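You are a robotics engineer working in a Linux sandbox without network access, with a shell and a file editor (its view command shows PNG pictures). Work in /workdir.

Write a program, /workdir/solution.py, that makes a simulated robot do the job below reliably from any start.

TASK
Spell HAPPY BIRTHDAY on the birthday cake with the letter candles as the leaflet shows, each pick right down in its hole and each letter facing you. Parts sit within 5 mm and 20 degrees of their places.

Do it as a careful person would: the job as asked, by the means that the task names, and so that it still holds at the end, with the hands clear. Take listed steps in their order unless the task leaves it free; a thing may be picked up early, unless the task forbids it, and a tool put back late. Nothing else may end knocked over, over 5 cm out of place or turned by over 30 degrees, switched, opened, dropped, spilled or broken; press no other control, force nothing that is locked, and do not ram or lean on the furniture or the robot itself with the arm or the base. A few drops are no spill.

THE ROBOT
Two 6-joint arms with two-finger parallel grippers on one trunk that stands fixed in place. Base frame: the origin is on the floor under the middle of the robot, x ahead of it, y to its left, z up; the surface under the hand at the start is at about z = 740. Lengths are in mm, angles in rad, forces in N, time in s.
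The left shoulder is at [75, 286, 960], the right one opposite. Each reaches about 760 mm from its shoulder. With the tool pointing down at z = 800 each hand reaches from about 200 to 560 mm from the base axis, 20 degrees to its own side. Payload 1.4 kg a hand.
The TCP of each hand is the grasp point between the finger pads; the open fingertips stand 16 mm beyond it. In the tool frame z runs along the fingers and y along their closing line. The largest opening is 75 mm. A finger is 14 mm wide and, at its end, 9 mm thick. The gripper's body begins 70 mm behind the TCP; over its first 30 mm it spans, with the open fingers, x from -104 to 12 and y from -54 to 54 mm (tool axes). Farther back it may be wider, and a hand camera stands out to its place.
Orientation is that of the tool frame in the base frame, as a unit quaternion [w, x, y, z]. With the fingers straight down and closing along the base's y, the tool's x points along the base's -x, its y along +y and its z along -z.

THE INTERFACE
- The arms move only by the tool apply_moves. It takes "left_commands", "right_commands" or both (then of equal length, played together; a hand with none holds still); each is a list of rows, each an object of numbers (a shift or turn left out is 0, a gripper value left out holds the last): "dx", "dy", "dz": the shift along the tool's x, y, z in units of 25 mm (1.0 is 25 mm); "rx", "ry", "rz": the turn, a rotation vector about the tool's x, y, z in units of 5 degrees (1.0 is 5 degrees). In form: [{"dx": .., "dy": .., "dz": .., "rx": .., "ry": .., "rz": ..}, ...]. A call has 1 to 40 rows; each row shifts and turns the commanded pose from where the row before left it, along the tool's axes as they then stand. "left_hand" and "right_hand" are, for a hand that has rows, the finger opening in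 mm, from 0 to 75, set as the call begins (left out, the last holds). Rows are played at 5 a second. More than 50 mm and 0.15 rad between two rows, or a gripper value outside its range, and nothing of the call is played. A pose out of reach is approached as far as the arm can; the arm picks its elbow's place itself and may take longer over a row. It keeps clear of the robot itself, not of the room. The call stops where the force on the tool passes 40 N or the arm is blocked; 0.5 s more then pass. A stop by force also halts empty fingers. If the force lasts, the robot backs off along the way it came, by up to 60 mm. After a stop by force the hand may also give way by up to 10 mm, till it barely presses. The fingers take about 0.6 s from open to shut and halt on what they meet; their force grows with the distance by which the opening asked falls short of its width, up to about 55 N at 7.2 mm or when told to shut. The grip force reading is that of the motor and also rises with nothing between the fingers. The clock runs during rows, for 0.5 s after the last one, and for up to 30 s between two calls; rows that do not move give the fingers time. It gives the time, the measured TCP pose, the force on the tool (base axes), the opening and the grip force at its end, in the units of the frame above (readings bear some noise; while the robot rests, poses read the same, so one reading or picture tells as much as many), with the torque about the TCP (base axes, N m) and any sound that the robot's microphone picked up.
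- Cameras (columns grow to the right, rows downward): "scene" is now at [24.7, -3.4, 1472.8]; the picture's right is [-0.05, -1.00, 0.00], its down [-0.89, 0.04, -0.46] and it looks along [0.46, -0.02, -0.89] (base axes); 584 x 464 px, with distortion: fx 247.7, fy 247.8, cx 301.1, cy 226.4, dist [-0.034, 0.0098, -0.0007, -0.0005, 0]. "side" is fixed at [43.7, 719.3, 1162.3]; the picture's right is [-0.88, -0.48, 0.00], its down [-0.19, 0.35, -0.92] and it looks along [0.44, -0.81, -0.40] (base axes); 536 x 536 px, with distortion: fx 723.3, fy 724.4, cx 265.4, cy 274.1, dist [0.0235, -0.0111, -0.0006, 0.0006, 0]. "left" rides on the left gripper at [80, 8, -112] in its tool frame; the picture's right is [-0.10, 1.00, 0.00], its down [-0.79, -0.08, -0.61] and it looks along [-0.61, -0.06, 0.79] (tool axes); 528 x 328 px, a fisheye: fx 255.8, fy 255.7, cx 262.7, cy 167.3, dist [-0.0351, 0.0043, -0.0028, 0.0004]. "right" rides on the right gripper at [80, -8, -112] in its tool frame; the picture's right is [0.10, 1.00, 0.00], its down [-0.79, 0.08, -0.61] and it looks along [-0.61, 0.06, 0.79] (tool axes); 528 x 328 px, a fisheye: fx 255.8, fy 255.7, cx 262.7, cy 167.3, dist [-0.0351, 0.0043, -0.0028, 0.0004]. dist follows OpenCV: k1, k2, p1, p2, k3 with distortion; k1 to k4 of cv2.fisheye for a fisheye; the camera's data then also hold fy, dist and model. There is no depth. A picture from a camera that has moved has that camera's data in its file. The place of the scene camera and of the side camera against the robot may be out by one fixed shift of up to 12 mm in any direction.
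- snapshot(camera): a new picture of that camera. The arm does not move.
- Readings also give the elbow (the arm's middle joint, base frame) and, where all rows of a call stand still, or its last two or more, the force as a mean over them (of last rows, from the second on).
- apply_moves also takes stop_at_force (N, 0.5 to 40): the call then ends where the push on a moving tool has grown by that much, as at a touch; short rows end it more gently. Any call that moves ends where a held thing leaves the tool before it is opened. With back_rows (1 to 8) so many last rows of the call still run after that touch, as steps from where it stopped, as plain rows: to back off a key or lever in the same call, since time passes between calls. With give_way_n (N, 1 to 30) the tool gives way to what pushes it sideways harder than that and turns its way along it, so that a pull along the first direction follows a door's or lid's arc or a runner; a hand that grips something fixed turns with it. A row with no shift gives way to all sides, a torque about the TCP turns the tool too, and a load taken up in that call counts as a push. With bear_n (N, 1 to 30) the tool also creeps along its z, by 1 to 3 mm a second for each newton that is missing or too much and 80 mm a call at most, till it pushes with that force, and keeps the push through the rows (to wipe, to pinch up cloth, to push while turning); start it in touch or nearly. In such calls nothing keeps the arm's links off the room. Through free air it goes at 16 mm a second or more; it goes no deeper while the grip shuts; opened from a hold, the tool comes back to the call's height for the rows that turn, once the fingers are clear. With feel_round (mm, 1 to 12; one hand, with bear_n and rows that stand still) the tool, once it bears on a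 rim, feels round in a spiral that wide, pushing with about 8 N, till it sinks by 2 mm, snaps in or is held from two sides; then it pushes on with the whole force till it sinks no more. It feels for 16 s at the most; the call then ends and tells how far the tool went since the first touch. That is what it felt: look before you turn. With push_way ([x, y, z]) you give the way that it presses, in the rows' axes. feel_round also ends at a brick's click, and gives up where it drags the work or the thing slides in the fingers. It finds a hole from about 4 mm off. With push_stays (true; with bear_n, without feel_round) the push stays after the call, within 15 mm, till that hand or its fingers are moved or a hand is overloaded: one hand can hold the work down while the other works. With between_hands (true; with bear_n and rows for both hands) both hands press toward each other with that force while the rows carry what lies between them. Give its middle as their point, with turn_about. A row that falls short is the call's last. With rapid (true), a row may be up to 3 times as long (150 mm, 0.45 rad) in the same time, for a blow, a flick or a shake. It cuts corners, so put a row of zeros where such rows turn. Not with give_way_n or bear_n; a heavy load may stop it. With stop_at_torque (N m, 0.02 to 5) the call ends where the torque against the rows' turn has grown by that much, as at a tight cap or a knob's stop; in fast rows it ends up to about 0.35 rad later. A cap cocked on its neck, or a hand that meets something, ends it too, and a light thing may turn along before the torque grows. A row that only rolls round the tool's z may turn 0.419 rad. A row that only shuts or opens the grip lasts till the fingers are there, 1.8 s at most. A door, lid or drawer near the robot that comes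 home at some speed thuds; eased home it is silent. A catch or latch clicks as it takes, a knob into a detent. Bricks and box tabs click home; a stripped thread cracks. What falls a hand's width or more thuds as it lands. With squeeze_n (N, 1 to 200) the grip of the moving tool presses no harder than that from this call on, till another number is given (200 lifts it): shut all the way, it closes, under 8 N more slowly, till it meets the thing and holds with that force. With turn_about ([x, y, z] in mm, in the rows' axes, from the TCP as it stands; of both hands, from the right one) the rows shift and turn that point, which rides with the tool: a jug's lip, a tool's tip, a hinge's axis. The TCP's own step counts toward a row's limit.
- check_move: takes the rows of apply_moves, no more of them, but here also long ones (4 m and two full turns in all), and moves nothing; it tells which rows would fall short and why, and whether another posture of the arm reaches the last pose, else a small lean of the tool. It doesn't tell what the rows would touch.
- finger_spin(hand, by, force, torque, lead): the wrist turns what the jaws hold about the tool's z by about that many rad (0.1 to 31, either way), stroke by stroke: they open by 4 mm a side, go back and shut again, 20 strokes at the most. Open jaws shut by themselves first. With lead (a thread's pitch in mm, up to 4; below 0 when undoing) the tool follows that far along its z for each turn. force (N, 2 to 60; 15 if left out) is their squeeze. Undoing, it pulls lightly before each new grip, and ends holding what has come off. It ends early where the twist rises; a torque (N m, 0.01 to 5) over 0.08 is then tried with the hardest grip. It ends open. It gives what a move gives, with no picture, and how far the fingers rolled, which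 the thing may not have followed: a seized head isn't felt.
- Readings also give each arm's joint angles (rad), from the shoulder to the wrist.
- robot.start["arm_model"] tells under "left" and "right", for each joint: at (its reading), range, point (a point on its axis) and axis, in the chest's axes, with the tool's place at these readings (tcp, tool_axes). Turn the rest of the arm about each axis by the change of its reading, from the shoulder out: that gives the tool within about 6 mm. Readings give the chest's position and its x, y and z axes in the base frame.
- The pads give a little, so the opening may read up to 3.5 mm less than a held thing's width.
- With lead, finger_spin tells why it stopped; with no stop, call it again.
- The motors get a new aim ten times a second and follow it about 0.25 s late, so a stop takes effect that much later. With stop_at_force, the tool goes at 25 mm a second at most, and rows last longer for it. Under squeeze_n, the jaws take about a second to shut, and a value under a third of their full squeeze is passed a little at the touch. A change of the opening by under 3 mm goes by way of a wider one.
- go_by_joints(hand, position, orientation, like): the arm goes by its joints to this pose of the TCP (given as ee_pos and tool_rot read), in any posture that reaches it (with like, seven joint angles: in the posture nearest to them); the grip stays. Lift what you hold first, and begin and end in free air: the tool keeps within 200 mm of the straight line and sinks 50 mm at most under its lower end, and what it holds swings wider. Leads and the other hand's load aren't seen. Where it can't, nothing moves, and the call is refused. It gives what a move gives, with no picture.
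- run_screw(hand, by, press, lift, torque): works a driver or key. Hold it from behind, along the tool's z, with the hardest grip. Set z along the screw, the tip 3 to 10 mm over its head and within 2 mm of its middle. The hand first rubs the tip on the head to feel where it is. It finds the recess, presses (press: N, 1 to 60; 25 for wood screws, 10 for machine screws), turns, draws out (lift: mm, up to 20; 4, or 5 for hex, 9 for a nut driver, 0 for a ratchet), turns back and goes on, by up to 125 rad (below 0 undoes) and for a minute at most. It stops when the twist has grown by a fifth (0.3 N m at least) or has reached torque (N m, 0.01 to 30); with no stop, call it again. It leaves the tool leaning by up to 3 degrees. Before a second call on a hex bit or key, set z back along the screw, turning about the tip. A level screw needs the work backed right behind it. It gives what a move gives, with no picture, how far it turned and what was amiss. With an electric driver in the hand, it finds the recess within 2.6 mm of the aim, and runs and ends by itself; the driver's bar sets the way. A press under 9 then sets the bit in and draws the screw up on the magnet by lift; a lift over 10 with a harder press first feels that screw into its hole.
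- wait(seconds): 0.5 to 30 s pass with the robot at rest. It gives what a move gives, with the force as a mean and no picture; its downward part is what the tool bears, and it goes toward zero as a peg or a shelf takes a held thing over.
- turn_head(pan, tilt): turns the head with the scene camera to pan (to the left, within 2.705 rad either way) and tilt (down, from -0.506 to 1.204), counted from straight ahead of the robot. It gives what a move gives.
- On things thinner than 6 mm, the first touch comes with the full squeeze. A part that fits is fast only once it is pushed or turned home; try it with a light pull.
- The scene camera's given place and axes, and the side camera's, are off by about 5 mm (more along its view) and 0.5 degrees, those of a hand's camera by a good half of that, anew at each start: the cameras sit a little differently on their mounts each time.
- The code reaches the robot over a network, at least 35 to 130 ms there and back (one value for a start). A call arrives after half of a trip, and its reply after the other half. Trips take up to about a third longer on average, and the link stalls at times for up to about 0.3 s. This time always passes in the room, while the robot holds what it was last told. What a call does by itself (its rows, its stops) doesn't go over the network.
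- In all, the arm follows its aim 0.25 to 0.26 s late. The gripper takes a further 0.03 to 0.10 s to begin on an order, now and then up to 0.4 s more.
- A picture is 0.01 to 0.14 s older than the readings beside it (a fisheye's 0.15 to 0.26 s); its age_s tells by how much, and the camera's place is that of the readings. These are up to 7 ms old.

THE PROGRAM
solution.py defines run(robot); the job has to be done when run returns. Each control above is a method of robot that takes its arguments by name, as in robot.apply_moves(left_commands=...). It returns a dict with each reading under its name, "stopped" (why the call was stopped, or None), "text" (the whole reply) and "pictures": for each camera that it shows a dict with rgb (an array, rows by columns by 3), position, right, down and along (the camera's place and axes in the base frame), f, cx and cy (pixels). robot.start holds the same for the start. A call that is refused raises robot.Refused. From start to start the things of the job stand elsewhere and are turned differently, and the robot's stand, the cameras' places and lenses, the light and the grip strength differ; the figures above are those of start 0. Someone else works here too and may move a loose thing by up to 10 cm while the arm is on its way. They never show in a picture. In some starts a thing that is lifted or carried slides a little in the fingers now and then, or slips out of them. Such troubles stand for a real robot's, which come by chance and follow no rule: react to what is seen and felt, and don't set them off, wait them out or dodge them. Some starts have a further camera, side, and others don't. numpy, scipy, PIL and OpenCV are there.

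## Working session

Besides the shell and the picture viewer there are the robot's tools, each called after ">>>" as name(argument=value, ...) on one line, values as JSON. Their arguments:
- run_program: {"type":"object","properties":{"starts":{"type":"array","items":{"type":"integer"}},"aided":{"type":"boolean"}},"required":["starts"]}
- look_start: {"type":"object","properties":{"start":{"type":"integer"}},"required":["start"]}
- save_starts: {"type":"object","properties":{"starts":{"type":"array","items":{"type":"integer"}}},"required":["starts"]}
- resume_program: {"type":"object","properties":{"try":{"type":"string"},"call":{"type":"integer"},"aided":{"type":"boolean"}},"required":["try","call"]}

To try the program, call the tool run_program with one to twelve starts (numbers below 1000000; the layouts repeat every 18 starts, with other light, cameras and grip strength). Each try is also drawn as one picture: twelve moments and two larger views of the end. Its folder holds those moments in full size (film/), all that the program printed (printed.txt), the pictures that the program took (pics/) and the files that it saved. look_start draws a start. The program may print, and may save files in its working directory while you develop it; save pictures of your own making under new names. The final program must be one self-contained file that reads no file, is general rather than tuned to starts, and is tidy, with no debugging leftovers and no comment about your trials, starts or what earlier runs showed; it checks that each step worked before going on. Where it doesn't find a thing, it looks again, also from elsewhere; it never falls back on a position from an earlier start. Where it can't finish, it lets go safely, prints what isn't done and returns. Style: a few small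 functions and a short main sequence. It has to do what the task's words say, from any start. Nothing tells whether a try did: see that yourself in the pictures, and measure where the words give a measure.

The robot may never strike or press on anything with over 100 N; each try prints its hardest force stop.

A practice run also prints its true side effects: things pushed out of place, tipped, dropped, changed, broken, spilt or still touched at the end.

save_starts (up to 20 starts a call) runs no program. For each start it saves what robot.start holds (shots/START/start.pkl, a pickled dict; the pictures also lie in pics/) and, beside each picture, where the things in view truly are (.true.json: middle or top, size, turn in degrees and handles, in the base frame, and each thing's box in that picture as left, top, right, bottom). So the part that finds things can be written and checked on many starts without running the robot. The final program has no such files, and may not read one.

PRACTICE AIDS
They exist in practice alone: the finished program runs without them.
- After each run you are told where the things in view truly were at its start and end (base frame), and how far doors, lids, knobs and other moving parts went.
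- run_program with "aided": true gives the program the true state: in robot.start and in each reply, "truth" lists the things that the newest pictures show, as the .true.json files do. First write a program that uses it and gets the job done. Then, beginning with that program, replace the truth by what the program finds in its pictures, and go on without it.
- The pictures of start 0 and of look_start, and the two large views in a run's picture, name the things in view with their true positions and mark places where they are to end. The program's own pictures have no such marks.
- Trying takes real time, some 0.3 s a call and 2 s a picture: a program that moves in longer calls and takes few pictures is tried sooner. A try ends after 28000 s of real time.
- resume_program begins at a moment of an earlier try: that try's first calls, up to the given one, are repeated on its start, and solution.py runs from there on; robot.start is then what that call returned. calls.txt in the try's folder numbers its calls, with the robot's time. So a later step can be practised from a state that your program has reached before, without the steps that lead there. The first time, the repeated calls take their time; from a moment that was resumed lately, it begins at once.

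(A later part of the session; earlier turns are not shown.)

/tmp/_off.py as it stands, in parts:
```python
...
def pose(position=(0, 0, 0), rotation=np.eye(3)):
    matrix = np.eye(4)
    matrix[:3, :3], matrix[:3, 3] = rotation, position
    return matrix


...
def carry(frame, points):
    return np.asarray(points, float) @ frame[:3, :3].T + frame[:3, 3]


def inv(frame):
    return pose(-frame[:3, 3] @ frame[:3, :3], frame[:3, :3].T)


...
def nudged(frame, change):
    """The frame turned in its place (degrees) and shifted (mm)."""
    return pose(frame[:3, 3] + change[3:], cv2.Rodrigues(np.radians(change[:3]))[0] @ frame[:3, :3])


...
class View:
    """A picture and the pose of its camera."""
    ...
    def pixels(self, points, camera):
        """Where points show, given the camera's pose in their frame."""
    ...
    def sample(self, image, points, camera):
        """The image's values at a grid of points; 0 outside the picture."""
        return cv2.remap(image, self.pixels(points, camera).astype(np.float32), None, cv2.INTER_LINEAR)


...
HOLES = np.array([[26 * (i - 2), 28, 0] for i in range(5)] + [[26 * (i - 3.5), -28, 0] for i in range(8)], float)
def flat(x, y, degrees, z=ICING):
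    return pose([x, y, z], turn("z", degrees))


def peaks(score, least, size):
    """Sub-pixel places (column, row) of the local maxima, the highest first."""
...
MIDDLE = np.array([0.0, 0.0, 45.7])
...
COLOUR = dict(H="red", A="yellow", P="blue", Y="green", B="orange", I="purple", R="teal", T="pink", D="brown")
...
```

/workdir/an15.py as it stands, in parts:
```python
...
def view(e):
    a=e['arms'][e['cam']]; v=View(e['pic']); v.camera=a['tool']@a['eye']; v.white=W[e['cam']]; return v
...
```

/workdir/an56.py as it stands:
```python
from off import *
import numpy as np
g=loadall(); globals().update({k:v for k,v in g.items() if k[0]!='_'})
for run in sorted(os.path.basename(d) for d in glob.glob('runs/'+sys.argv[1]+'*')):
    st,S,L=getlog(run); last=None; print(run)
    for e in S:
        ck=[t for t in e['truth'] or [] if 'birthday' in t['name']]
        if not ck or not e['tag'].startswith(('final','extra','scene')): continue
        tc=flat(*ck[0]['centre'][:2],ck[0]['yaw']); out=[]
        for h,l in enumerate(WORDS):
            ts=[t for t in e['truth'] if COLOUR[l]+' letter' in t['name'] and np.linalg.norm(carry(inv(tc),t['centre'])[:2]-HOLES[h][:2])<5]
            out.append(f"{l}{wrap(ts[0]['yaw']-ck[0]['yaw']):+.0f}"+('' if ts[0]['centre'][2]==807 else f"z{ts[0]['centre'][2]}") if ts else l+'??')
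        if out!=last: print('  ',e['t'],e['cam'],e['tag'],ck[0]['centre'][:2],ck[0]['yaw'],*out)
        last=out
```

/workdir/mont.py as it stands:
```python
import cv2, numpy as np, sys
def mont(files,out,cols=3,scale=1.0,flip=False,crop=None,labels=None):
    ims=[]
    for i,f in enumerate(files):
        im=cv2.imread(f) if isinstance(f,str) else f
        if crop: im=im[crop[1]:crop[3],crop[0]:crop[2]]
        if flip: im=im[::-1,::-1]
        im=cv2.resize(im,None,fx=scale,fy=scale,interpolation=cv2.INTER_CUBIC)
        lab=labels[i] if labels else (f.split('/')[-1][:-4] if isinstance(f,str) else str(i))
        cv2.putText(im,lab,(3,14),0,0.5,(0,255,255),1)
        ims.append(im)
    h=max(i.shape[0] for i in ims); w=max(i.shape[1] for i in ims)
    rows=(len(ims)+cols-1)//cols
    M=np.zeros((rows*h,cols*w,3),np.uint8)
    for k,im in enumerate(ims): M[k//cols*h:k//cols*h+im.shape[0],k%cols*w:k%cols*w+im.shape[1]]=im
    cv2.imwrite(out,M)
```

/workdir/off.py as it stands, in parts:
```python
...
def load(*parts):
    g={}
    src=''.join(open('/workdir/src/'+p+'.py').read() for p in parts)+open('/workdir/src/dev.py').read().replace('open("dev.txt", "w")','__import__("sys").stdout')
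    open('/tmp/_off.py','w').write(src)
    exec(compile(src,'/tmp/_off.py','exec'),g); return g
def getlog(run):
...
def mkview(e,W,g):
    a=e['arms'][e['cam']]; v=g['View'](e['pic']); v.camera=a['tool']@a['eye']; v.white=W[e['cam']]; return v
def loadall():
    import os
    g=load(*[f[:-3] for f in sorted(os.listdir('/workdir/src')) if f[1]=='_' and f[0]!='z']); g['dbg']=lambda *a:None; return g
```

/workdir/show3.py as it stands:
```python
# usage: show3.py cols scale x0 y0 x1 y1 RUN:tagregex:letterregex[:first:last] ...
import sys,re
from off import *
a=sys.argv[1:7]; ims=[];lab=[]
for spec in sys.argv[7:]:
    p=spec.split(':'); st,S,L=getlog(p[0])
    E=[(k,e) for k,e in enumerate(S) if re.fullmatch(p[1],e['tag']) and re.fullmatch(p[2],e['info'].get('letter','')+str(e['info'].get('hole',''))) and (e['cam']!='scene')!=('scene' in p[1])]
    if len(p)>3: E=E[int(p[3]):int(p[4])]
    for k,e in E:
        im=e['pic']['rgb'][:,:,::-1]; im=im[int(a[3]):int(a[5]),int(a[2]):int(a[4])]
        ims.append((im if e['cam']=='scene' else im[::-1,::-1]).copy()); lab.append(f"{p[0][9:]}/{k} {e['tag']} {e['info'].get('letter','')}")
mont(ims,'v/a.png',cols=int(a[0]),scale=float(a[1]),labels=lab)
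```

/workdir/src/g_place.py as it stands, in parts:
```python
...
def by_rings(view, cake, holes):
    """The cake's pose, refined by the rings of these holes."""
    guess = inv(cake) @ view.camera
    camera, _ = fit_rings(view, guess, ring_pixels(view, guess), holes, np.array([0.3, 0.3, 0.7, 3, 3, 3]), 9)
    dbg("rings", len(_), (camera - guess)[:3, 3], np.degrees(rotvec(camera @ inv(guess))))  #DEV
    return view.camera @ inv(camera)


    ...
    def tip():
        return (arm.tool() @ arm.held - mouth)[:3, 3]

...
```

>>> run_program(starts=[218,48,101], aided=true)

```text
start 218: the program ran to its end; ended at 500 s after 295 calls; force stops 0; side effects: none; picture: runs/027_start218/film.png
truly, at the start (base frame, mm): birthday cake middle [471.0, 18.0, 785.0], turned 79.0 degrees; red letter candle middle [505.0, -304.0, 779.0], turned -88.0 degrees; yellow letter candle middle [452.0, 281.0, 779.0], turned -81.0 degrees; blue letter candle middle [514.0, 343.0, 779.0], turned -81.0 degrees; blue letter candle middle [574.0, -274.0, 779.0], turned -88.0 degrees; green letter candle middle [444.0, 332.0, 779.0], turned -81.0 degrees; orange letter candle middle [523.0, 292.0, 779.0], turned -81.0 degrees; purple letter candle middle [509.0, -407.0, 779.0], turned -88.0 degrees; teal letter candle middle [437.0, 384.0, 779.0], turned -81.0 degrees; pink letter candle middle [578.0, -378.0, 779.0], turned -88.0 degrees; red letter candle middle [505.0, 394.0, 779.0], turned -81.0 degrees; brown letter candle middle [503.0, -251.0, 779.0], turned -88.0 degrees; yellow letter candle middle [576.0, -326.0, 779.0], turned -88.0 degrees; green letter candle middle [507.0, -355.0, 779.0], turned -88.0 degrees; pale candle block middle [494.0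, 339.0, 755.0], turned -81.0 degrees; dark candle block middle [556.0, -327.0, 755.0], turned -88.0 degrees
truly, at the end (base frame, mm): birthday cake middle [398.0, -5.0, 785.0], turned -93.0 degrees; red letter candle middle [473.0, -303.0, 779.0], turned -89.0 degrees; yellow letter candle middle [452.0, 281.0, 779.0], turned -81.0 degrees; blue letter candle middle [514.0, 344.0, 779.0], turned -81.0 degrees; blue letter candle middle [540.0, -267.0, 779.0], turned -83.0 degrees; green letter candle middle [444.0, 332.0, 779.0], turned -81.0 degrees; orange letter candle middle [521.0, 292.0, 779.0], turned -81.0 degrees; purple letter candle middle [485.0, -405.0, 779.0], turned -83.0 degrees; teal letter candle middle [436.0, 384.0, 779.0], turned -81.0 degrees; pink letter candle middle [551.0, -371.0, 779.0], turned -83.0 degrees; red letter candle middle [515.0, 392.0, 774.0], turned 176.0 degrees; brown letter candle middle [467.0, -250.0, 779.0], turned -83.0 degrees; yellow letter candle middle [545.0, -319.0, 779.0], turned -83.0 degrees; green letter candle middle [479.0, -353.0, 779.0], turned -83.0 degrees; pale candle block middle [494.0, 340.0, 755.0], turned -81.0 degrees; dark candle block middle [526.0, -322.0, 755.0], turned -83.0 degrees
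0 H the pick's point isn't to be seen
0 H the pick's point isn't to be seen
0 H the pick's point isn't to be seen
0 H the H isn't where it should be
0 H the H isn't where it should be
0 H the H isn't where it should be
Stopped: the H isn't where it should be.
Not done: H in hole 1, A in hole 2, P in hole 3, P in hole 4, Y in hole 5, B in hole 6, I in hole 7, R in hole 8, T in hole 9, H in hole 10, D in hole 11, A in hole 12, Y in hole 13

start 48: the program ran to its end; ended at 1024 s after 714 calls; force stops 0; side effects: none; picture: runs/027_start48/film.png
truly, at the start (base frame, mm): birthday cake middle [380.0, 91.0, 785.0], turned -92.0 degrees; red letter candle middle [446.0, -152.0, 779.0], turned -96.0 degrees; yellow letter candle middle [397.0, 319.0, 779.0], turned -62.0 degrees; blue letter candle middle [435.0, 398.0, 779.0], turned -62.0 degrees; blue letter candle middle [519.0, -132.0, 779.0], turned -96.0 degrees; green letter candle middle [373.0, 365.0, 779.0], turned -62.0 degrees; orange letter candle middle [460.0, 352.0, 779.0], turned -62.0 degrees; purple letter candle middle [435.0, -254.0, 779.0], turned -96.0 degrees; teal letter candle middle [349.0, 411.0, 779.0], turned -62.0 degrees; pink letter candle middle [507.0, -236.0, 779.0], turned -96.0 degrees; red letter candle middle [410.0, 444.0, 779.0], turned -62.0 degrees; brown letter candle middle [453.0, -99.0, 779.0], turned -96.0 degrees; yellow letter candle middle [513.0, -184.0, 779.0], turned -96.0 degrees; green letter candle middle [441.0, -202.0, 779.0], turned -96.0 degrees; pale candle block middle [418.0, 388.0, 755.0], turned -62.0 degrees; dark candle block middle [494.0, -182.0, 755.0], turned -96.0 degrees
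truly, at the end (base frame, mm): birthday cake middle [388.0, 89.0, 785.0], turned -89.0 degrees; red letter candle middle [359.0, 76.0, 807.0], turned -89.0 degrees; yellow letter candle middle [416.0, 117.0, 807.0], turned -90.0 degrees; blue letter candle middle [415.0, 91.0, 807.0], turned -89.0 degrees; blue letter candle middle [416.0, 64.0, 807.0], turned -89.0 degrees; green letter candle middle [415.0, 38.0, 807.0], turned -86.0 degrees; orange letter candle middle [357.0, 183.0, 807.0], turned -54.0 degrees; purple letter candle middle [356.0, 156.0, 807.0], turned -88.0 degrees; teal letter candle middle [359.0, 130.0, 807.0], turned -76.0 degrees; pink letter candle middle [359.0, 103.0, 807.0], turned -105.0 degrees; red letter candle middle [415.0, 144.0, 807.0], turned -89.0 degrees; brown letter candle middle [360.0, 50.0, 807.0], turned -90.0 degrees; yellow letter candle middle [360.0, 24.0, 807.0], turned -89.0 degrees; green letter candle middle [361.0, -5.0, 807.0], turned -87.0 degrees; pale candle block middle [417.0, 388.0, 755.0], turned -62.0 degrees
The cake reads HAPPY BIRTHDAY.

start 101: the program ran to its end; ended at 1147 s after 761 calls; force stops 0; side effects: none; picture: runs/027_start101/film.png
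truly, at the start (base frame, mm): birthday cake middle [504.0, 31.0, 785.0], turned -173.0 degrees; red letter candle middle [527.0, -240.0, 779.0], turned -112.0 degrees; yellow letter candle middle [455.0, 302.0, 779.0], turned -104.0 degrees; blue letter candle middle [536.0, 335.0, 779.0], turned -104.0 degrees; blue letter candle middle [602.0, -242.0, 779.0], turned -112.0 degrees; green letter candle middle [468.0, 352.0, 779.0], turned -104.0 degrees; orange letter candle middle [524.0, 285.0, 779.0], turned -104.0 degrees; purple letter candle middle [487.0, -335.0, 779.0], turned -112.0 degrees; teal letter candle middle [481.0, 403.0, 779.0], turned -104.0 degrees; pink letter candle middle [562.0, -338.0, 779.0], turned -112.0 degrees; red letter candle middle [548.0, 386.0, 779.0], turned -104.0 degrees; brown letter candle middle [548.0, -191.0, 779.0], turned -112.0 degrees; yellow letter candle middle [582.0, -290.0, 779.0], turned -112.0 degrees; green letter candle middle [507.0, -287.0, 779.0], turned -112.0 degrees; pale candle block middle [517.0, 339.0, 755.0], turned -104.0 degrees; dark candle block middle [564.0, -283.0, 755.0], turned -112.0 degrees
truly, at the end (base frame, mm): birthday cake middle [408.0, 6.0, 785.0], turned -94.0 degrees; red letter candle middle [378.0, -5.0, 807.0], turned -94.0 degrees; yellow letter candle middle [437.0, 31.0, 807.0], turned -95.0 degrees; blue letter candle middle [435.0, 5.0, 807.0], turned -95.0 degrees; blue letter candle middle [433.0, -21.0, 807.0], turned -96.0 degrees; green letter candle middle [430.0, -48.0, 807.0], turned -94.0 degrees; orange letter candle middle [385.0, 102.0, 807.0], turned -95.0 degrees; purple letter candle middle [383.0, 76.0, 807.0], turned -94.0 degrees; teal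 letter candle middle [382.0, 49.0, 807.0], turned -95.0 degrees; pink letter candle middle [380.0, 21.0, 807.0], turned -95.0 degrees; red letter candle middle [440.0, 57.0, 807.0], turned -95.0 degrees; brown letter candle middle [375.0, -30.0, 807.0], turned -94.0 degrees; yellow letter candle middle [374.0, -57.0, 807.0], turned -95.0 degrees; green letter candle middle [371.0, -83.0, 807.0], turned -96.0 degrees; pale candle block middle [516.0, 339.0, 755.0], turned -104.0 degrees; dark candle block middle [532.0, -284.0, 755.0], turned -114.0 degrees
The cake reads HAPPY BIRTHDAY.
```

```bash
cd /workdir && sed -n '/===== 0/,$p' runs/027_start218/dev.txt | grep -vE "^(check|rings|tow|stroke|cake)" | cut -c1-200 | head -24; python show3.py 3 1 0 0 528 328 '027_start218:above|at|station|aisle:H.*:2:8'
```

```text
===== 0 H 87.9
standing [ 511.6 -296.4  749.8] -87 ([505.0, -304.0, 779.0], -88.0, 2)
grip 0 20 checks 0
fit above [ 512.4 -295.4  748.3] -86 0.82
fit at [ 512.4 -295.   747.5] -86 0.82
standing [493.3 409.  749. ] -82 ([505.0, 394.0, 779.0], -81.0, 2)
grip 0 20 checks 2
fit above [492.1 408.9 749.4] -80 0.81
fit at [491.7 409.6 747.7] -80 0.83
aisle tip [  0.    0.2 -10. ] w 7.1 ([407.0, 46.0, 836.0], -92.0, 6)
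lower [ 1.6 -0.5  6.4] [ 1.6 -0.4  6.9] [ 1.6 -1.2  5.2] [  4.2 -20.3  -1. ] lag [  5.4 -18.4  32.8]
MISS 0.7913479033329454 ([427.0, 31.0, 828.0], -91.0, 17)
aisle tip None w 7.1 ([406.0, 55.0, 839.0], -92.0, 22)
TROUBLE the pick's point isn't to be seen [(array([404. ,  50.8, 865.9]), 7.1), (array([ 232. , -476.9,  978.6]), 0.0)]
aisle tip None w 7.1 ([406.0, 52.0, 846.0], -91.0, 22)
TROUBLE the pick's point isn't to be seen [(array([403.4,  48.5, 872.6]), 7.1), (array([ 232.4, -477.5,  979.2]), 0.0)]
aisle tip None w 7.1 ([408.0, 51.0, 847.0], -91.0, 22)
TROUBLE the pick's point isn't to be seen [(array([404.9,  47.9, 873.7]), 7.1), (array([ 232.4, -477.5,  979.2]), 0.0)]
lower [0.5 0.5 4.2] [0.8 0.6 4.2] [1.  0.4 3.4] [2.9 0.  1.3] lag [ 3.8 -0.3 31.3]
lower [ 0.7 -0.8  3.7] [ 1.3 -0.7  3.7] [ 1.6 -0.6  3. ] [ 3.  -0.6  1.7] lag [ 4.8 -0.3 28.2]
lower [0.2 0.4 4.3] [0.8 0.5 4.3] [0.5 0.5 3.4] [1.4 0.8 1.7] lag [ 4.  -0.4 24.7]
lower [1.4 0.1 3.9] [1.6 0.1 3.9] [1.5 0.1 3. ] [3.1 0.6 1.5] lag [ 4.9  1.5 28. ]
lower [0.7 0.7 7.5] [-0.   0.5  4.1] [0.  0.5 3.3] [1.5 1.  1.6] lag [ 3.1 -0.5 21.1]
seated 0 0.0 5
```

View /workdir/v/a.png

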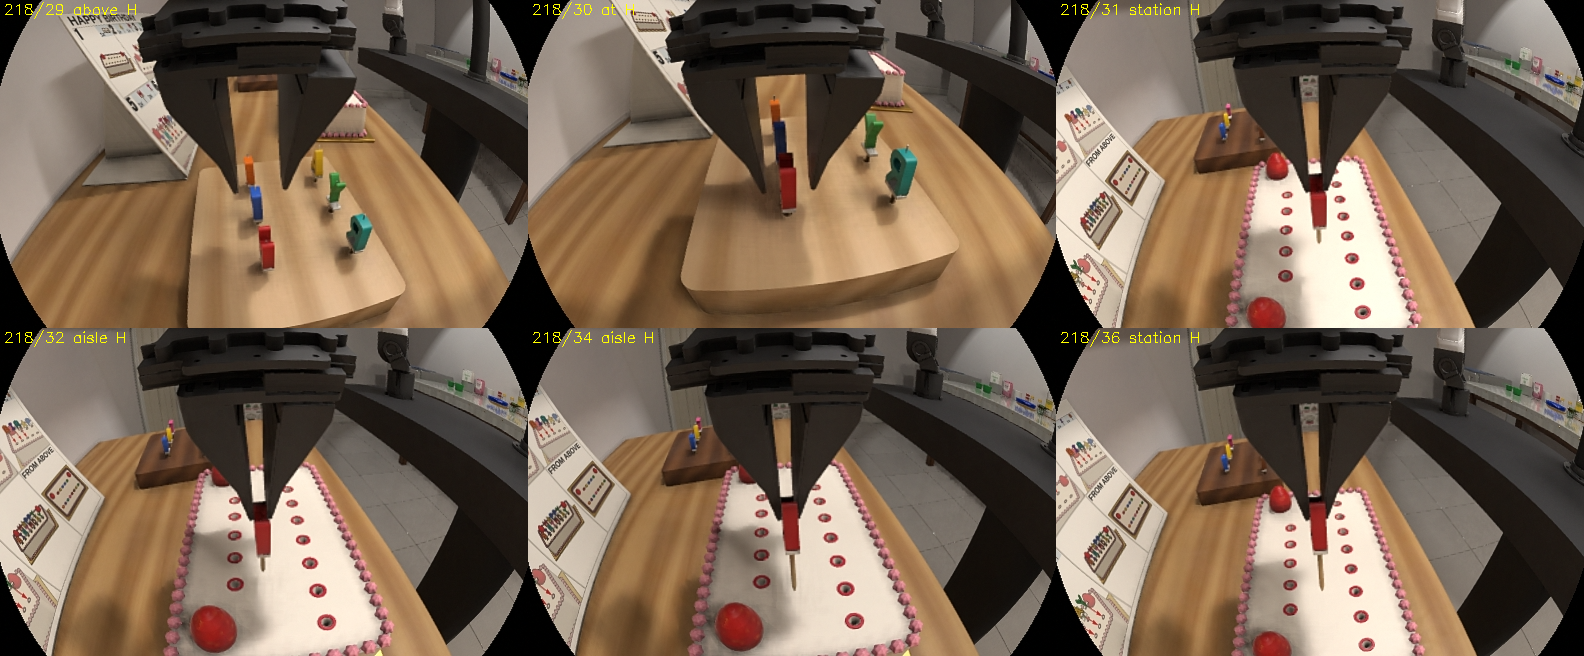

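```bash
cd /workdir && python an50.py 026 027 | cut -c1-170; python - <<'P'
from off import *
import numpy as np
np.set_printoptions(precision=1,suppress=True,linewidth=200)
for run in ('027_start218','026_start218'):
  st,S,L=getlog(run)
  e=[e for e in S if e['tag']=='at' and e['cam']=='left'][0]; t=e['t']
  for l in L:
    if l[0]=='move' and t-1<l[2]<=t+12: a=l[3]; print(l[1],l[2],a['tool'][:3,3],np.degrees(a['aim']-a['joints']),a['force'],a['width'],l[4])
  print([(x['centre'],x['tilt']) for x in e['truth'] if 'red' in x['name']])
P
python show3.py 4 3 200 70 330 230 '027_start218:at|station:H.*:1:3' '026_start218:at|station:H.*:1:3'
```

```text
H 0 6 mean [-1.4 -1.7  0.7 -4.   1.7] sd [0.5 0.6 5.4 0.6 2.1] min [ -2.   -2.6 -11.   -4.7   0. ] max [-0.6 -0.7  5.  -2.9  6. ]
A 1 5 mean [ 1.2 -1.6  1.7 -0.6  1.2] sd [1.  0.1 1.  1.4 0.4] min [ 0.2 -1.9  0.2 -2.6  1. ] max [ 3.1 -1.5  2.8  1.7  2. ]
P 2 5 mean [-0.1 -1.4  2.7 -2.9  1.2] sd [0.7 0.2 1.3 1.3 0.4] min [-1.  -1.6  1.  -4.8  1. ] max [ 0.9 -1.   4.4 -0.9  2. ]
P 3 5 mean [ 1.  -2.   3.4 -2.3  3.6] sd [1.4 0.3 1.7 1.9 0.8] min [-1.1 -2.3  1.7 -5.   3. ] max [ 2.8 -1.6  6.1  0.2  5. ]
Y 4 5 mean [ 3.2 -1.1  0.7  0.9  1. ] sd [1.4 0.4 2.6 1.1 0.6] min [ 1.6 -1.7 -4.4 -0.1  0. ] max [ 5.7 -0.6  2.7  2.9  2. ]
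B 5 5 mean [-0.3 -1.6  4.2 -2.7  1.4] sd [1.2 0.7 1.1 0.7 0.5] min [-1.8 -2.4  2.4 -3.4  1. ] max [ 1.9 -0.8  5.7 -1.4  2. ]
I 6 5 mean [-1.1 -1.8  1.4 -4.   3.2] sd [0.9 0.4 0.8 0.8 0.4] min [-2.6 -2.4  0.2 -5.3  3. ] max [-0.  -1.1  2.4 -3.   4. ]
R 7 5 mean [-0.7 -1.6  3.1 -3.4  1.8] sd [1.4 0.3 1.3 1.4 1. ] min [-3.  -2.   1.3 -5.5  0. ] max [ 1.  -1.   4.6 -1.8  3. ]
T 8 5 mean [ 0.7 -1.8  1.9 -2.7  2.6] sd [1.5 0.5 1.7 1.8 1.6] min [-1.1 -2.4 -1.1 -4.3  0. ] max [ 3.2 -1.   3.7  0.3  5. ]
H 9 5 mean [-1.9 -1.7  0.8 -5.   1.4] sd [1.  0.2 0.9 1.4 0.5] min [-3.6 -1.9 -1.  -7.7  1. ] max [-0.7 -1.4  1.4 -3.9  2. ]
D 10 5 mean [ 0.7 -1.8  4.1 -2.5  2.6] sd [1.2 0.4 1.4 0.9 0.8] min [-1.4 -2.3  2.8 -3.8  2. ] max [ 2.  -1.1  6.1 -1.2  4. ]
A 11 5 mean [ 2.  -1.5  3.4 -1.4  2.2] sd [1.6 0.3 0.9 1.  1. ] min [ 0.5 -2.   2.3 -2.4  1. ] max [ 4.9 -1.2  4.9  0.5  4. ]
Y 12 5 mean [ 0.9 -1.6  0.4 -2.4  1.8] sd [1.  0.6 2.3 1.2 1. ] min [-0.5 -2.3 -3.7 -3.8  0. ] max [ 2.4 -0.5  2.9 -0.5  3. ]
left 210.9 [491.7 407.2 799.3] [ 0.1 -0.1  0.4 -0.2  0.3 -0.1] [-0.4  0.6 -0.9] 26.0 []
left 213.8 [491.1 406.8 797.6] [ 0.  -0.1 -0.   0.2  0.1 -0.1] [-0.9  0.3  0.1] 7.2 []
left 215.2 [491.1 406.8 797.6] [ 0.  -0.1 -0.   0.2  0.1 -0.1] [-0.4  0.3  0.2] 7.2 []
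left 217.0 [491.1 406.2 826.4] [-0.1 -0.4 -0.3  0.6 -0.  -0.1] [-0.1  0.1 -1.1] 7.1 []
left 218.5 [490.  405.9 900.9] [ 0.  -0.1 -0.8  0.6 -0.  -0.2] [-2.8 -1.1 -1.9] 7.1 []
left 222.7 [396.6  55.  903.3] [-0.1 -0.1  0.  -0.1  0.1 -0.4] [ 2.2 -0.5  0.8] 7.1 []
[([473.0, -303.0, 779.0], 3), ([505.0, 394.0, 779.0], 2)]
left 210.9 [490.7 407.4 799.2] [-0.   0.3 -0.4  0.1  0.  -0.1] [ 0.7  0.9 -0.3] 26.0 []
left 213.8 [492.7 407.9 800.6] [-0.   0.3 -0.1  0.1  0.   0. ] [ 0.9 -0.3  0. ] 7.9 []
left 215.3 [492.1 407.7 800.1] [-0.   0.3 -0.2  0.1  0.   0. ] [0.4 0.4 0.2] 7.9 []
left 217.1 [489.4 406.9 826.4] [-0.1 -0.2 -0.7  0.4  0.   0. ] [-0.9 -0.4 -1.1] 7.7 []
left 218.6 [488.6 406.7 901.2] [-0.1  0.3 -1.5  0.7  0.  -0.1] [-1.5  0.8 -1.2] 7.7 []
left 222.8 [392.7  55.9 904.8] [-0.  -0.1  0.4 -0.7  0.2 -0. ] [ 0.7 -0.7  0. ] 7.7 []
[([475.0, -303.0, 779.0], 3), ([505.0, 394.0, 779.0], 2)]
```

View /workdir/v/a.png

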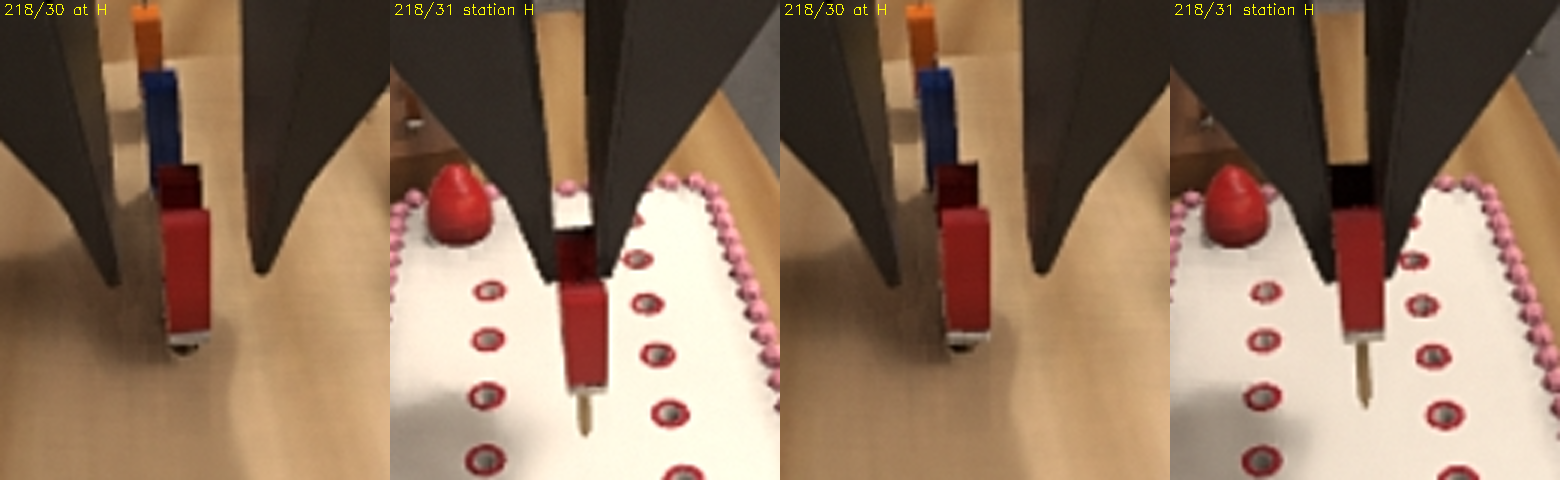

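```bash
cd /workdir && cat > an59.py <<'F'
# slides: how far the pick's point is seen from where the grasp put it (first aisle picture of each letter)
import sys,glob,re
for f in sorted(f for p in sys.argv[1:] for f in glob.glob(f'runs/{p}*/dev.txt')):
    out=[]
    for part in open(f).read().split('===== ')[1:]:
        m=re.search(r'aisle tip (None|\[([^\]]*)\])',part)
        if m: out.append(part[:4].split()[1]+(f"{float(m[2].split()[2]):+.0f}" if m[2] else '?')+'m'*part.count('MISS'))
    print(f.split('/')[1],*out)
F
python an59.py 018 019 020 021 025 026 027
```

```text
018_start31 H+1 A+2 P+1 P-1 Y+2 B+2 I-1 R+0 T-2 H+2 D+1 A-1 Y-0
018_start35 H+1
018_start41 H+1 A+2 P+1 P-2m Y+1 B+2 I-2
018_start42 H+0 A+2 P+1 P-2 Y+2 B+4 I-1 R+1m T-3 H-1 D-0 A-2 Y-3
018_start44 H+1 A+3 P+1 P+0m Y+2 B+2 I+0 R+2 T-0m H+3 D+0 A-2 Y-0
018_start46
019_start24 H+1 A+2 P+3 P-1 Y+1 B+3 I-2 R+2 T-2 H+2m D+2 A+2 Y-2
019_start35 H+1 A+2 P+3 P-3 Y+1 B+2 I-1 R+2 T-0 H+3 D+1 A-3 Y-1
019_start41 H+1 A+3 P+2 P-1 Y+1 B+3 I-4 R+3 T+0 H+4m D+3 A+1 Y-0
019_start46 H+2 A+2 P+1 P-3 Y+1 B+2 I-2 R+2 T+1 H-0 D+2 A-2 Y-1
019_start48 H-0 A+2 P+1 P-1 Y+1 B+3 I+0 R+2 T+1 H+2 D+0 A+1 Y-1
019_start50 H+1 A+2 P+2 P-1 Y+2 B+2 I-2 R+4 T-2 H+1 D+3 A-1 Y-1
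019_start51 H+1 A+2 P+1mmmmmmmmmmmmmmmmmmmmmmmmm
020_start34 H+1 A+2 P-2
020_start38 H+2 A+2 P+3 P-1m Y+0 B+3 I-1 R+1 T+1 H+4 D-2 A+1 Y-0
020_start45 H+1 A+2 P+1 P-2 Y+0 B+2 I-1 R+2 T-0 H+2 D+0 A-2 Y-1
020_start47 H+2 A+2 P+0 P+0 Y+2 B+5 I-3 R+2 T-2 H+2 D-1 A-2 Y+3m
020_start49 H+1 A+1 P+2 P-1m Y+1 B+1 I+1 R+2 T-0 H+3 D+2 A-1 Y-4
020_start51 H-0 A+1 P+1 P+1 Y+1 B+2 I+1 R+2 T+0 H+2 D+3 A-0 Y+0
020_start60 H-0 A+3 P+4 P-1 Y-0 B+2 I-1 R+2 T-2 H+1 D+0 A-0 Y+0
020_start62 H-0 A+2 P+2 P-0 Y+1 B+3 I-0 R+1 T+1 H+1 D-1 A-2 Y-1
021_start101 H+3 A+4 P+4 P+1 Y-2 B+1 I+2 R-1 T-5 H-2 D+0 A-4 Y+1
021_start102 H+2 A+3 P+3 P+2m Y-0 B+4 I-1 R+2 T+0 H+3 D+6 A-1m Y-1
021_start103 H+2 A+3 P+2 P-0 Y+2 B+2 I+1 R+0 T+1 H+2 D+4 A-2 Y-0
021_start104 H+2 A+3 P+2 P-2 Y+1 B+3 I-2 R+2 T-1 H+2 D+6 A-1 Y-0
021_start105 H+2 A+2 P+1 P-1 Y+2 B+2 I-0 R+2 T+2 H+2 D+3 A-1 Y-1
021_start106 H+0 A-0 P+1 P+1 Y+0 B+2 I+1 R+4 T-1 H+2 D+1 A-1 Y+0
021_start34 H-1 A+3 P+4 P-2m Y+1 B+3 I-2 R+2 T-1 H+2 D+0 A+0 Y-0
021_start78 H+1 A+4 P+3 P-4 Y+0 B+4 I-1 R+6 T-1 H+3 D-1 A-0 Y-1
025_start218 H+1 A-1m P+5 P-1 Y+2 B+2 I-1 R+2 T-0 H+1 D+1mm A-1 Y-0
026_start101 H+3 A+3 P+3 P-1 Y-1m B+5 I-3 R+4 T-4 H+4 D+0 A+0 Y+2
026_start218 H+0 A-0 P+1 P+1m Y+2 B+4 I-2 R+3 T-6 H+2 D-0 A+2 Y-1
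026_start48 H+1 A+2 P+2 P+4 Y+2 B+3 I+0 R+2 T+3 H+1 D+3 A-1 Y-0
027_start101 H+4 A+3 P+2 P-1 Y+3 B+5 I-3 R+1 T-2 H+1 D+2 A+0 Y-4m
027_start218 H-10m
027_start48 H+0 A+2 P+1 P-2m Y+2 B+3 I+1 R+2 T+1 H+1 D+2mm A-0 Y-3
```

```bash
cd /workdir; python an56.py 027 | cut -c1-150; for s in 48 101; do echo; sed -n '/===== 12/,$p' runs/027_start$s/dev.txt | grep -E "^(seated|pinch|TROUB|  )" | tail -n +2 | sed 's/seated //' | awk '/^pinch/{printf "[%s%s %s]", $2, substr($3,1,1), $5; next} {printf " %s:%s/%s", $1,$3,$2}'; done; echo; grep -m3 "^lower" <(sed -n '/===== 2/,$p' runs/019_start51/dev.txt) | cut -c1-200; python show3.py 3 1.6 100 0 430 170 '027_start48:final:.*'
```

```text
027_start101
   912.3 left final [408.0, 6.0] -94.0 H-23 A-1 P-22 P+33 Y-36 B-1 I+0 R-22 T+24 H-35 D+0 A+0 Y-36
   1083.3 left final [408.0, 6.0] -94.0 H-23 A-1 P-1 P-2 Y+0 B-1 I+0 R-1 T-1 H+0 D+0 A-1 Y-2
   1139.5 left final [408.0, 6.0] -94.0 H-1 A-1 P-1 P-2 Y+0 B-1 I+0 R-1 T-1 H+0 D+0 A-1 Y-2
027_start218
   366.4 left final [398.0, -5.0] -93.0 H?? A?? P?? P?? Y?? B?? I?? R?? T?? H?? D?? A?? Y??
027_start48
   895.4 left final [388.0, 89.0] -89.0 H+35 A-1 P+0 P+0 Y+3 B+35 I+1 R+13 T-20 H+45 D-47 A+14 Y+49
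   1017.3 left final [388.0, 89.0] -89.0 H+0 A-1 P+0 P+0 Y+3 B+35 I+1 R+13 T-16 H+0 D-1 A+0 Y+2

 0:20/0.53 1:1/0.57 2:1/0.52 3:2/0.62 4:6/0.76 5:9/0.64 6:0/0.8 7:12/0.87 8:14/0.68 9:46/0.49 10:27/0.54 11:21/0.71 12:45/0.72 0:34/0.3 1:6/0.5 2:5/0.47 3:4/0.65 4:4/0.76 5:19/0.77 6:0/0.77 7:8/0.9 8:12/0.62 9:37/0.45 10:48/0.54 11:16/0.72 12:49/0.72[0l 7.5][0l 7.5][0l 34.3][9r 7.6][9r 7.6][9r 33.4][10r 7.5][10r 7.5][10r 33.3][11r 7.6][11r 7.3][11r 34.3][12r 7.3][12r 7.3][12r 34.7] 0:7/0.59 1:1/0.59 2:3/0.52 3:2/0.63 4:5/0.75 5:8/0.65 6:0/0.81 7:9/0.87 8:9/0.66 9:1/0.48 10:3/0.62 11:2/0.74 12:2/0.8
 0:10/0.45 1:1/0.51 2:22/0.53 3:29/0.64 4:36/0.79 5:8/0.56 6:0/0.84 7:21/0.89 8:19/0.62 9:25/0.37 10:3/0.66 11:9/0.73 12:36/0.84 0:32/0.43 1:4/0.52 2:22/0.5 3:29/0.68 4:37/0.79 5:8/0.55 6:0/0.78 7:23/0.89 8:21/0.67 9:22/0.36 10:1/0.61 11:8/0.66 12:35/0.84[2l 7.7][2l 7.7][2l 33.7][3r 8.0][3r 8.0][3r 33.7][4r 7.5][4r 7.5][4r 33.8][7l 7.7][7l 7.7][7l 33.7][8l 8.3][8l 7.6][8l 34.6][9r 7.3][9r 7.3][9r 34.3][12r 7.5][12r 7.5][12r 33.7] 0:20/0.52 1:1/0.52 2:2/0.52 3:4/0.64 4:4/0.73 5:6/0.6 6:0/0.84 7:1/0.88 8:1/0.65 9:1/0.48 10:1/0.69 11:2/0.76 12:1/0.76 0:26/0.41 1:3/0.48 2:6/0.52 3:5/0.66 4:1/0.83 5:10/0.55 6:1/0.78 7:3/0.9 8:1/0.66 9:0/0.49 10:3/0.65 11:5/0.73 12:2/0.84[0l 7.7][0l 7.7][0l 33.4] 0:4/0.55 1:1/0.54 2:3/0.53 3:3/0.63 4:1/0.73 5:5/0.56 6:1/0.83 7:1/0.88 8:0/0.65 9:0/0.48 10:1/0.66 11:1/0.76 12:0/0.78
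lower [ 1.  -0.4 13.8] [0.3 0.1 9.4] [ 1.1 -0.5  7.1] [ -0.3   0.  -10.8] push [ -0.1  -0.3 -10.8] lag [ 2.8 -2.  12.1]
lower [ 0.2 -0.5 15.4] [-0.  -0.3 12. ] [ 0.6 -0.8 10.6] [ 2.  -1.5  7.6] push [1.5 2.  7.6] lag [ 4.1 -4.1 27.2]
lower [ 0.2 -0.3 11.9] [-0.7  0.3  8.8] [ 1.6 -1.4  7.1] [ 0.3  0.1 -9.2] push [-0.2  0.3 -9.2] lag [ 2.  -2.1 13.8]
```

View /workdir/v/a.png

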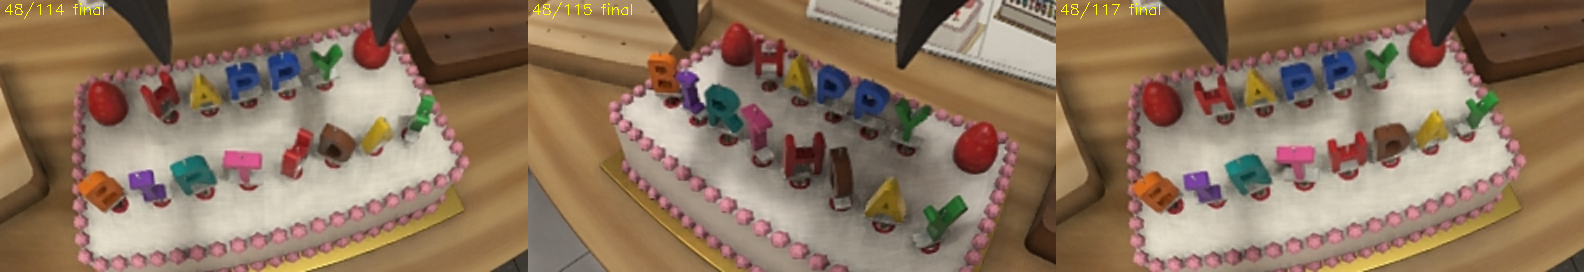

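```bash
cd /workdir && cat > an60.py <<'F'
# small data set of aisle pictures (cropped), with the true centre in the tool's frame
from off import *
import numpy as np
g=loadall(); globals().update({k:v for k,v in g.items() if k[0]!='_'})
D=[]
for run in sorted(os.path.basename(d) for p in sys.argv[1:] for d in glob.glob('runs/'+p+'*')):
    st,S,L=getlog(run); seen=set()
    for k,e in enumerate(S):
        if e['tag']=='aisle' and e['truth'] and e['cam']!='scene':
            a=e['arms'][e['cam']]; i=e['info']; first=i['hole'] not in seen; seen.add(i['hole'])
            if not first and run!='027_start218': continue
            ck=[t for t in e['truth'] if 'birthday' in t['name']]
            ts=[t for t in e['truth'] if COLOUR[i['letter']]+' letter' in t['name']]
            if not ck or not ts: continue
            tc=flat(*ck[0]['centre'][:2],ck[0]['yaw']); t=max(ts,key=lambda t:t['centre'][2])
            v=mkview(e,{e['cam']:a['white']},g); cake=by_rings(v,i['cake'],HOLES[i['hole']:])
            pic={q:x for q,x in e['pic'].items() if q not in('png','rgb')}
            D.append(dict(run=run,hole=i['hole'],cam=e['cam'],pic=pic,crop=cv2.imencode('.png',e['pic']['rgb'][:200,190:340])[1],eye=a['eye'],held=i['held'],tilt=t['tilt'],up=(inv(a['tool'])@cake)[:3,:3],true=carry(inv(a['tool'])@cake@inv(tc),t['centre'])))
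pickle.dump(D,open('aisles.pkl','wb')); print(len(D))
F
python an60.py 019 020 021 025 026 027; ls -la aisles.pkl; cat > an61.py <<'F'
from off import *
import numpy as np
g=loadall(); globals().update({k:v for k,v in g.items() if k[0]!='_'})
D=pickle.load(open('aisles.pkl','rb'))
def mk(d):
    rgb=np.zeros((328,528,3),np.uint8); rgb[:200,190:340]=cv2.imdecode(d['crop'],1); return View(dict(d['pic'],rgb=rgb))
if __name__=='__main__':
  ims=[]
  for d in D[::17]+[d for d in D if d['run']=='027_start218'][:2]:
    v=mk(d); y,z=np.meshgrid(np.arange(-8,8.1,0.25),np.arange(45,-40,-0.25)); P=carry(d['held'],np.stack([0*y,y,z],-1))
    tan=np.clip(v.log[...,1]-v.log[...,2],-0.1,0.7); s=v.sample(tan,P,d['eye'])
    ims.append(np.vstack([v.sample(v.rgb,P,d['eye'])[:,:,::-1],np.uint8(np.dstack([s]*3)*300+32)]))
  cv2.imwrite('v/a.png',np.hstack(ims))
F
python an61.py
```

```text
361
-rw-r--r-- 1 agent agent 17899426 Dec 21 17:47 aisles.pkl
```

View /workdir/v/a.png

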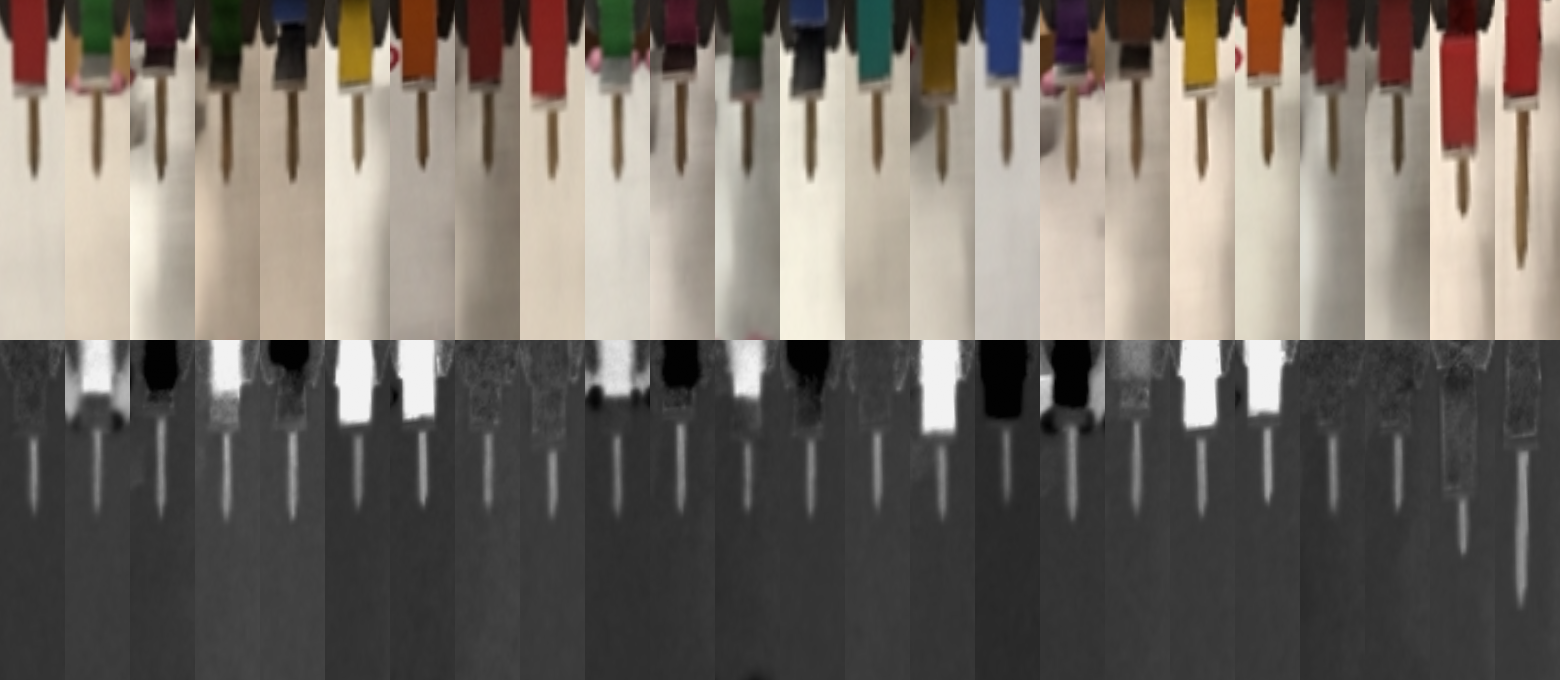

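```bash
cd /workdir && cat > an62.py <<'F'
from an61 import *
def pick_ends(view, held, eye):
    step = 0.25
    y, z = np.meshgrid(np.arange(-12, 12.1, step), np.arange(-45, 50, step))
    plane = carry(held, np.stack([0 * y, y, z], -1))
    seen = view.sample(np.clip(view.log[..., 1] - view.log[..., 2], -0.1, 0.7), plane, eye)
    y, z = np.meshgrid(np.arange(-3.5, 3.6, step), np.arange(-7, 11, step))
    pick = cv2.GaussianBlur(np.float32(np.abs(y) < 1.3 * np.clip(z / 5, -1, 1)), (0, 0), 0.6 / step)
    spots = peaks(cv2.matchTemplate(seen, pick, cv2.TM_CCOEFF_NORMED), 0.8, 9)
    if not len(spots): return None
    column, row = np.rint(spots[0]).astype(int) + [14, 28]
    ridge = seen[row + 24:, column - 3:column + 4].mean(1) - seen[row + 24:, [column - 14, column + 14]].mean(1)
    return plane[[row, row + 24 + np.argmax(ridge < ridge[0] / 2)], column]
E=[(d,pick_ends(mk(d),d['held'],d['eye'])) for d in D]
print('none',[(d['run'],d['hole']) for d,e in E if e is None]); E=[(d,e) for d,e in E if e is not None]
def old(d,e):
    eye,held=d['eye'],d['held']; ray=e[0]-eye[:3,3]
    return pose(eye[:3, 3] + ray * (ray @ (held - eye)[:3, 3]) / (ray @ ray), held[:3, :3])
def new(d,e,sx,sz,st,edge,z0=0,loss='cauchy'):
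    v=mk(d); eye,held=d['eye'],d['held']; near=np.sign(carry(inv(held),eye[:3,3])[0]); px=v.pixels(e,eye)
    def moved(c): return held@nudged(pose(MIDDLE),np.r_[0,c[3],0,c[:3]])@pose(-MIDDLE)
    def misses(c):
        gap=v.pixels(carry(moved(c),[[0,0,0],[edge*near,0,30]]),eye)-px
        return np.r_[gap[0]/0.3,gap[1,1]/0.7,c[0]/sx,c[1]/3,np.arcsinh((c[2]-z0)/sz) if loss=='cauchy' else (c[2]-z0)/sz,np.arcsinh(c[3]/st)]
    return moved(least_squares(misses,np.zeros(4)).x)
def rep(name,f):
    R=[]
    for d,e in E:
        h=f(d,e); up=d['up']; err=up.T@(carry(h,[0,0,29.5])-d['true']); tip=up.T@h[:3,2]; side=1 if d['cam']=='left' else -1
        R.append([err[0],err[2],np.degrees(np.arcsin(tip[0])),d['tilt'],side,d['run']=='027_start218'])
    R=np.array(R); n=R[R[:,5]==0]
    print(name,*[f"| side {s} x {m[:,0].mean():.1f}±{m[:,0].std():.1f} z {m[:,1].mean():.1f}±{m[:,1].std():.1f} tilt {m[:,2].mean():.1f}±{m[:,2].std():.1f} corr {np.corrcoef(abs(m[:,2]),m[:,3])[0,1]:.2f}" for s in(1,-1) for m in[n[n[:,4]==s]]],'slid',R[R[:,5]==1][:2,:4].round().tolist())
if __name__=='__main__':
    rep('none',lambda d,e:d['held']); rep('old',old)
    for edge in(9,10,11): rep(f'new{edge}',lambda d,e:new(d,e,2,1.5,3,edge))
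    rep('z0',lambda d,e:new(d,e,2,1.5,3,10,2)); rep('x1.3',lambda d,e:new(d,e,1.5,1.5,3,10,2))
F
python an62.py
```

```text
none []
none | side 1 x 0.2±1.9 z -1.9±1.6 tilt -0.0±0.3 corr 0.19 | side -1 x -0.5±1.9 z -1.7±1.8 tilt 0.0±0.3 corr 0.04 slid [[2.0, 11.0, -0.0, 6.0], [7.0, 0.0, 0.0, 22.0]]
old | side 1 x 1.1±2.0 z -1.1±1.4 tilt -0.0±0.3 corr 0.19 | side -1 x -0.5±1.7 z -1.7±1.8 tilt 0.0±0.3 corr 0.04 slid [[-3.0, 7.0, -0.0, 6.0], [-3.0, -7.0, 0.0, 22.0]]
new9 | side 1 x 0.8±2.0 z -1.8±1.4 tilt -1.7±1.0 corr 0.61 | side -1 x -0.5±1.7 z -1.3±1.4 tilt -0.8±1.7 corr 0.60 slid [[3.0, -3.0, -5.0, 6.0], [0.0, 1.0, 20.0, 22.0]]
new10 | side 1 x 1.0±2.0 z -1.3±1.4 tilt -0.5±0.9 corr 0.72 | side -1 x -0.6±1.7 z -0.8±1.4 tilt -1.9±1.7 corr 0.77 slid [[2.0, -2.0, -4.0, 6.0], [0.0, 1.0, 21.0, 22.0]]
new11 | side 1 x 1.1±2.0 z -0.8±1.4 tilt 0.6±0.9 corr -0.01 | side -1 x -0.6±1.8 z -0.2±1.5 tilt -3.0±1.7 corr 0.62 slid [[2.0, -0.0, -3.0, 6.0], [0.0, 1.0, 22.0, 22.0]]
z0 | side 1 x -0.0±2.0 z -0.2±1.4 tilt -0.6±0.9 corr 0.72 | side -1 x 0.3±1.8 z 0.2±1.5 tilt -1.8±1.7 corr 0.77 slid [[2.0, -2.0, -4.0, 6.0], [-1.0, 2.0, 21.0, 22.0]]
x1.3 | side 1 x 0.1±2.0 z -0.3±1.3 tilt -0.6±0.9 corr 0.73 | side -1 x 0.2±1.8 z 0.1±1.5 tilt -1.8±1.7 corr 0.77 slid [[3.0, -2.0, -4.0, 6.0], [-0.0, 2.0, 21.0, 22.0]]
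```

```bash
cd /workdir && python - <<'P'
import glob,re
out=[]
for f in sorted(f for p in ('018','019','020','021','025','026','027') for f in glob.glob(f'runs/{p}*/dev.txt')):
    for part in open(f).read().split('===== ')[1:]:
        m=re.search(r'MISS ([^\n]*)',part)
        if m and '019_start51' not in f: out.append(part[:4].strip()+' '+m[1][:5])
print(out)
P
```

```text
['3 P [-4.7', '7 R [-4.3', '3 P [5.6 ', '8 T [3.9 ', '9 H [-1.4', '9 H [-3.4', '3 P [5.4 ', '12 Y [-0.8', '3 P [4.  ', '3 P [5.2 ', '11 A [3.  ', '3 P [4.3 ', '1 A 3.475', '10 D -4.90', '4 Y 5.814', '3 P -6.71', '12 Y 1.838', '0 H 0.791', '3 P -6.79', '10 D -10.3']
```

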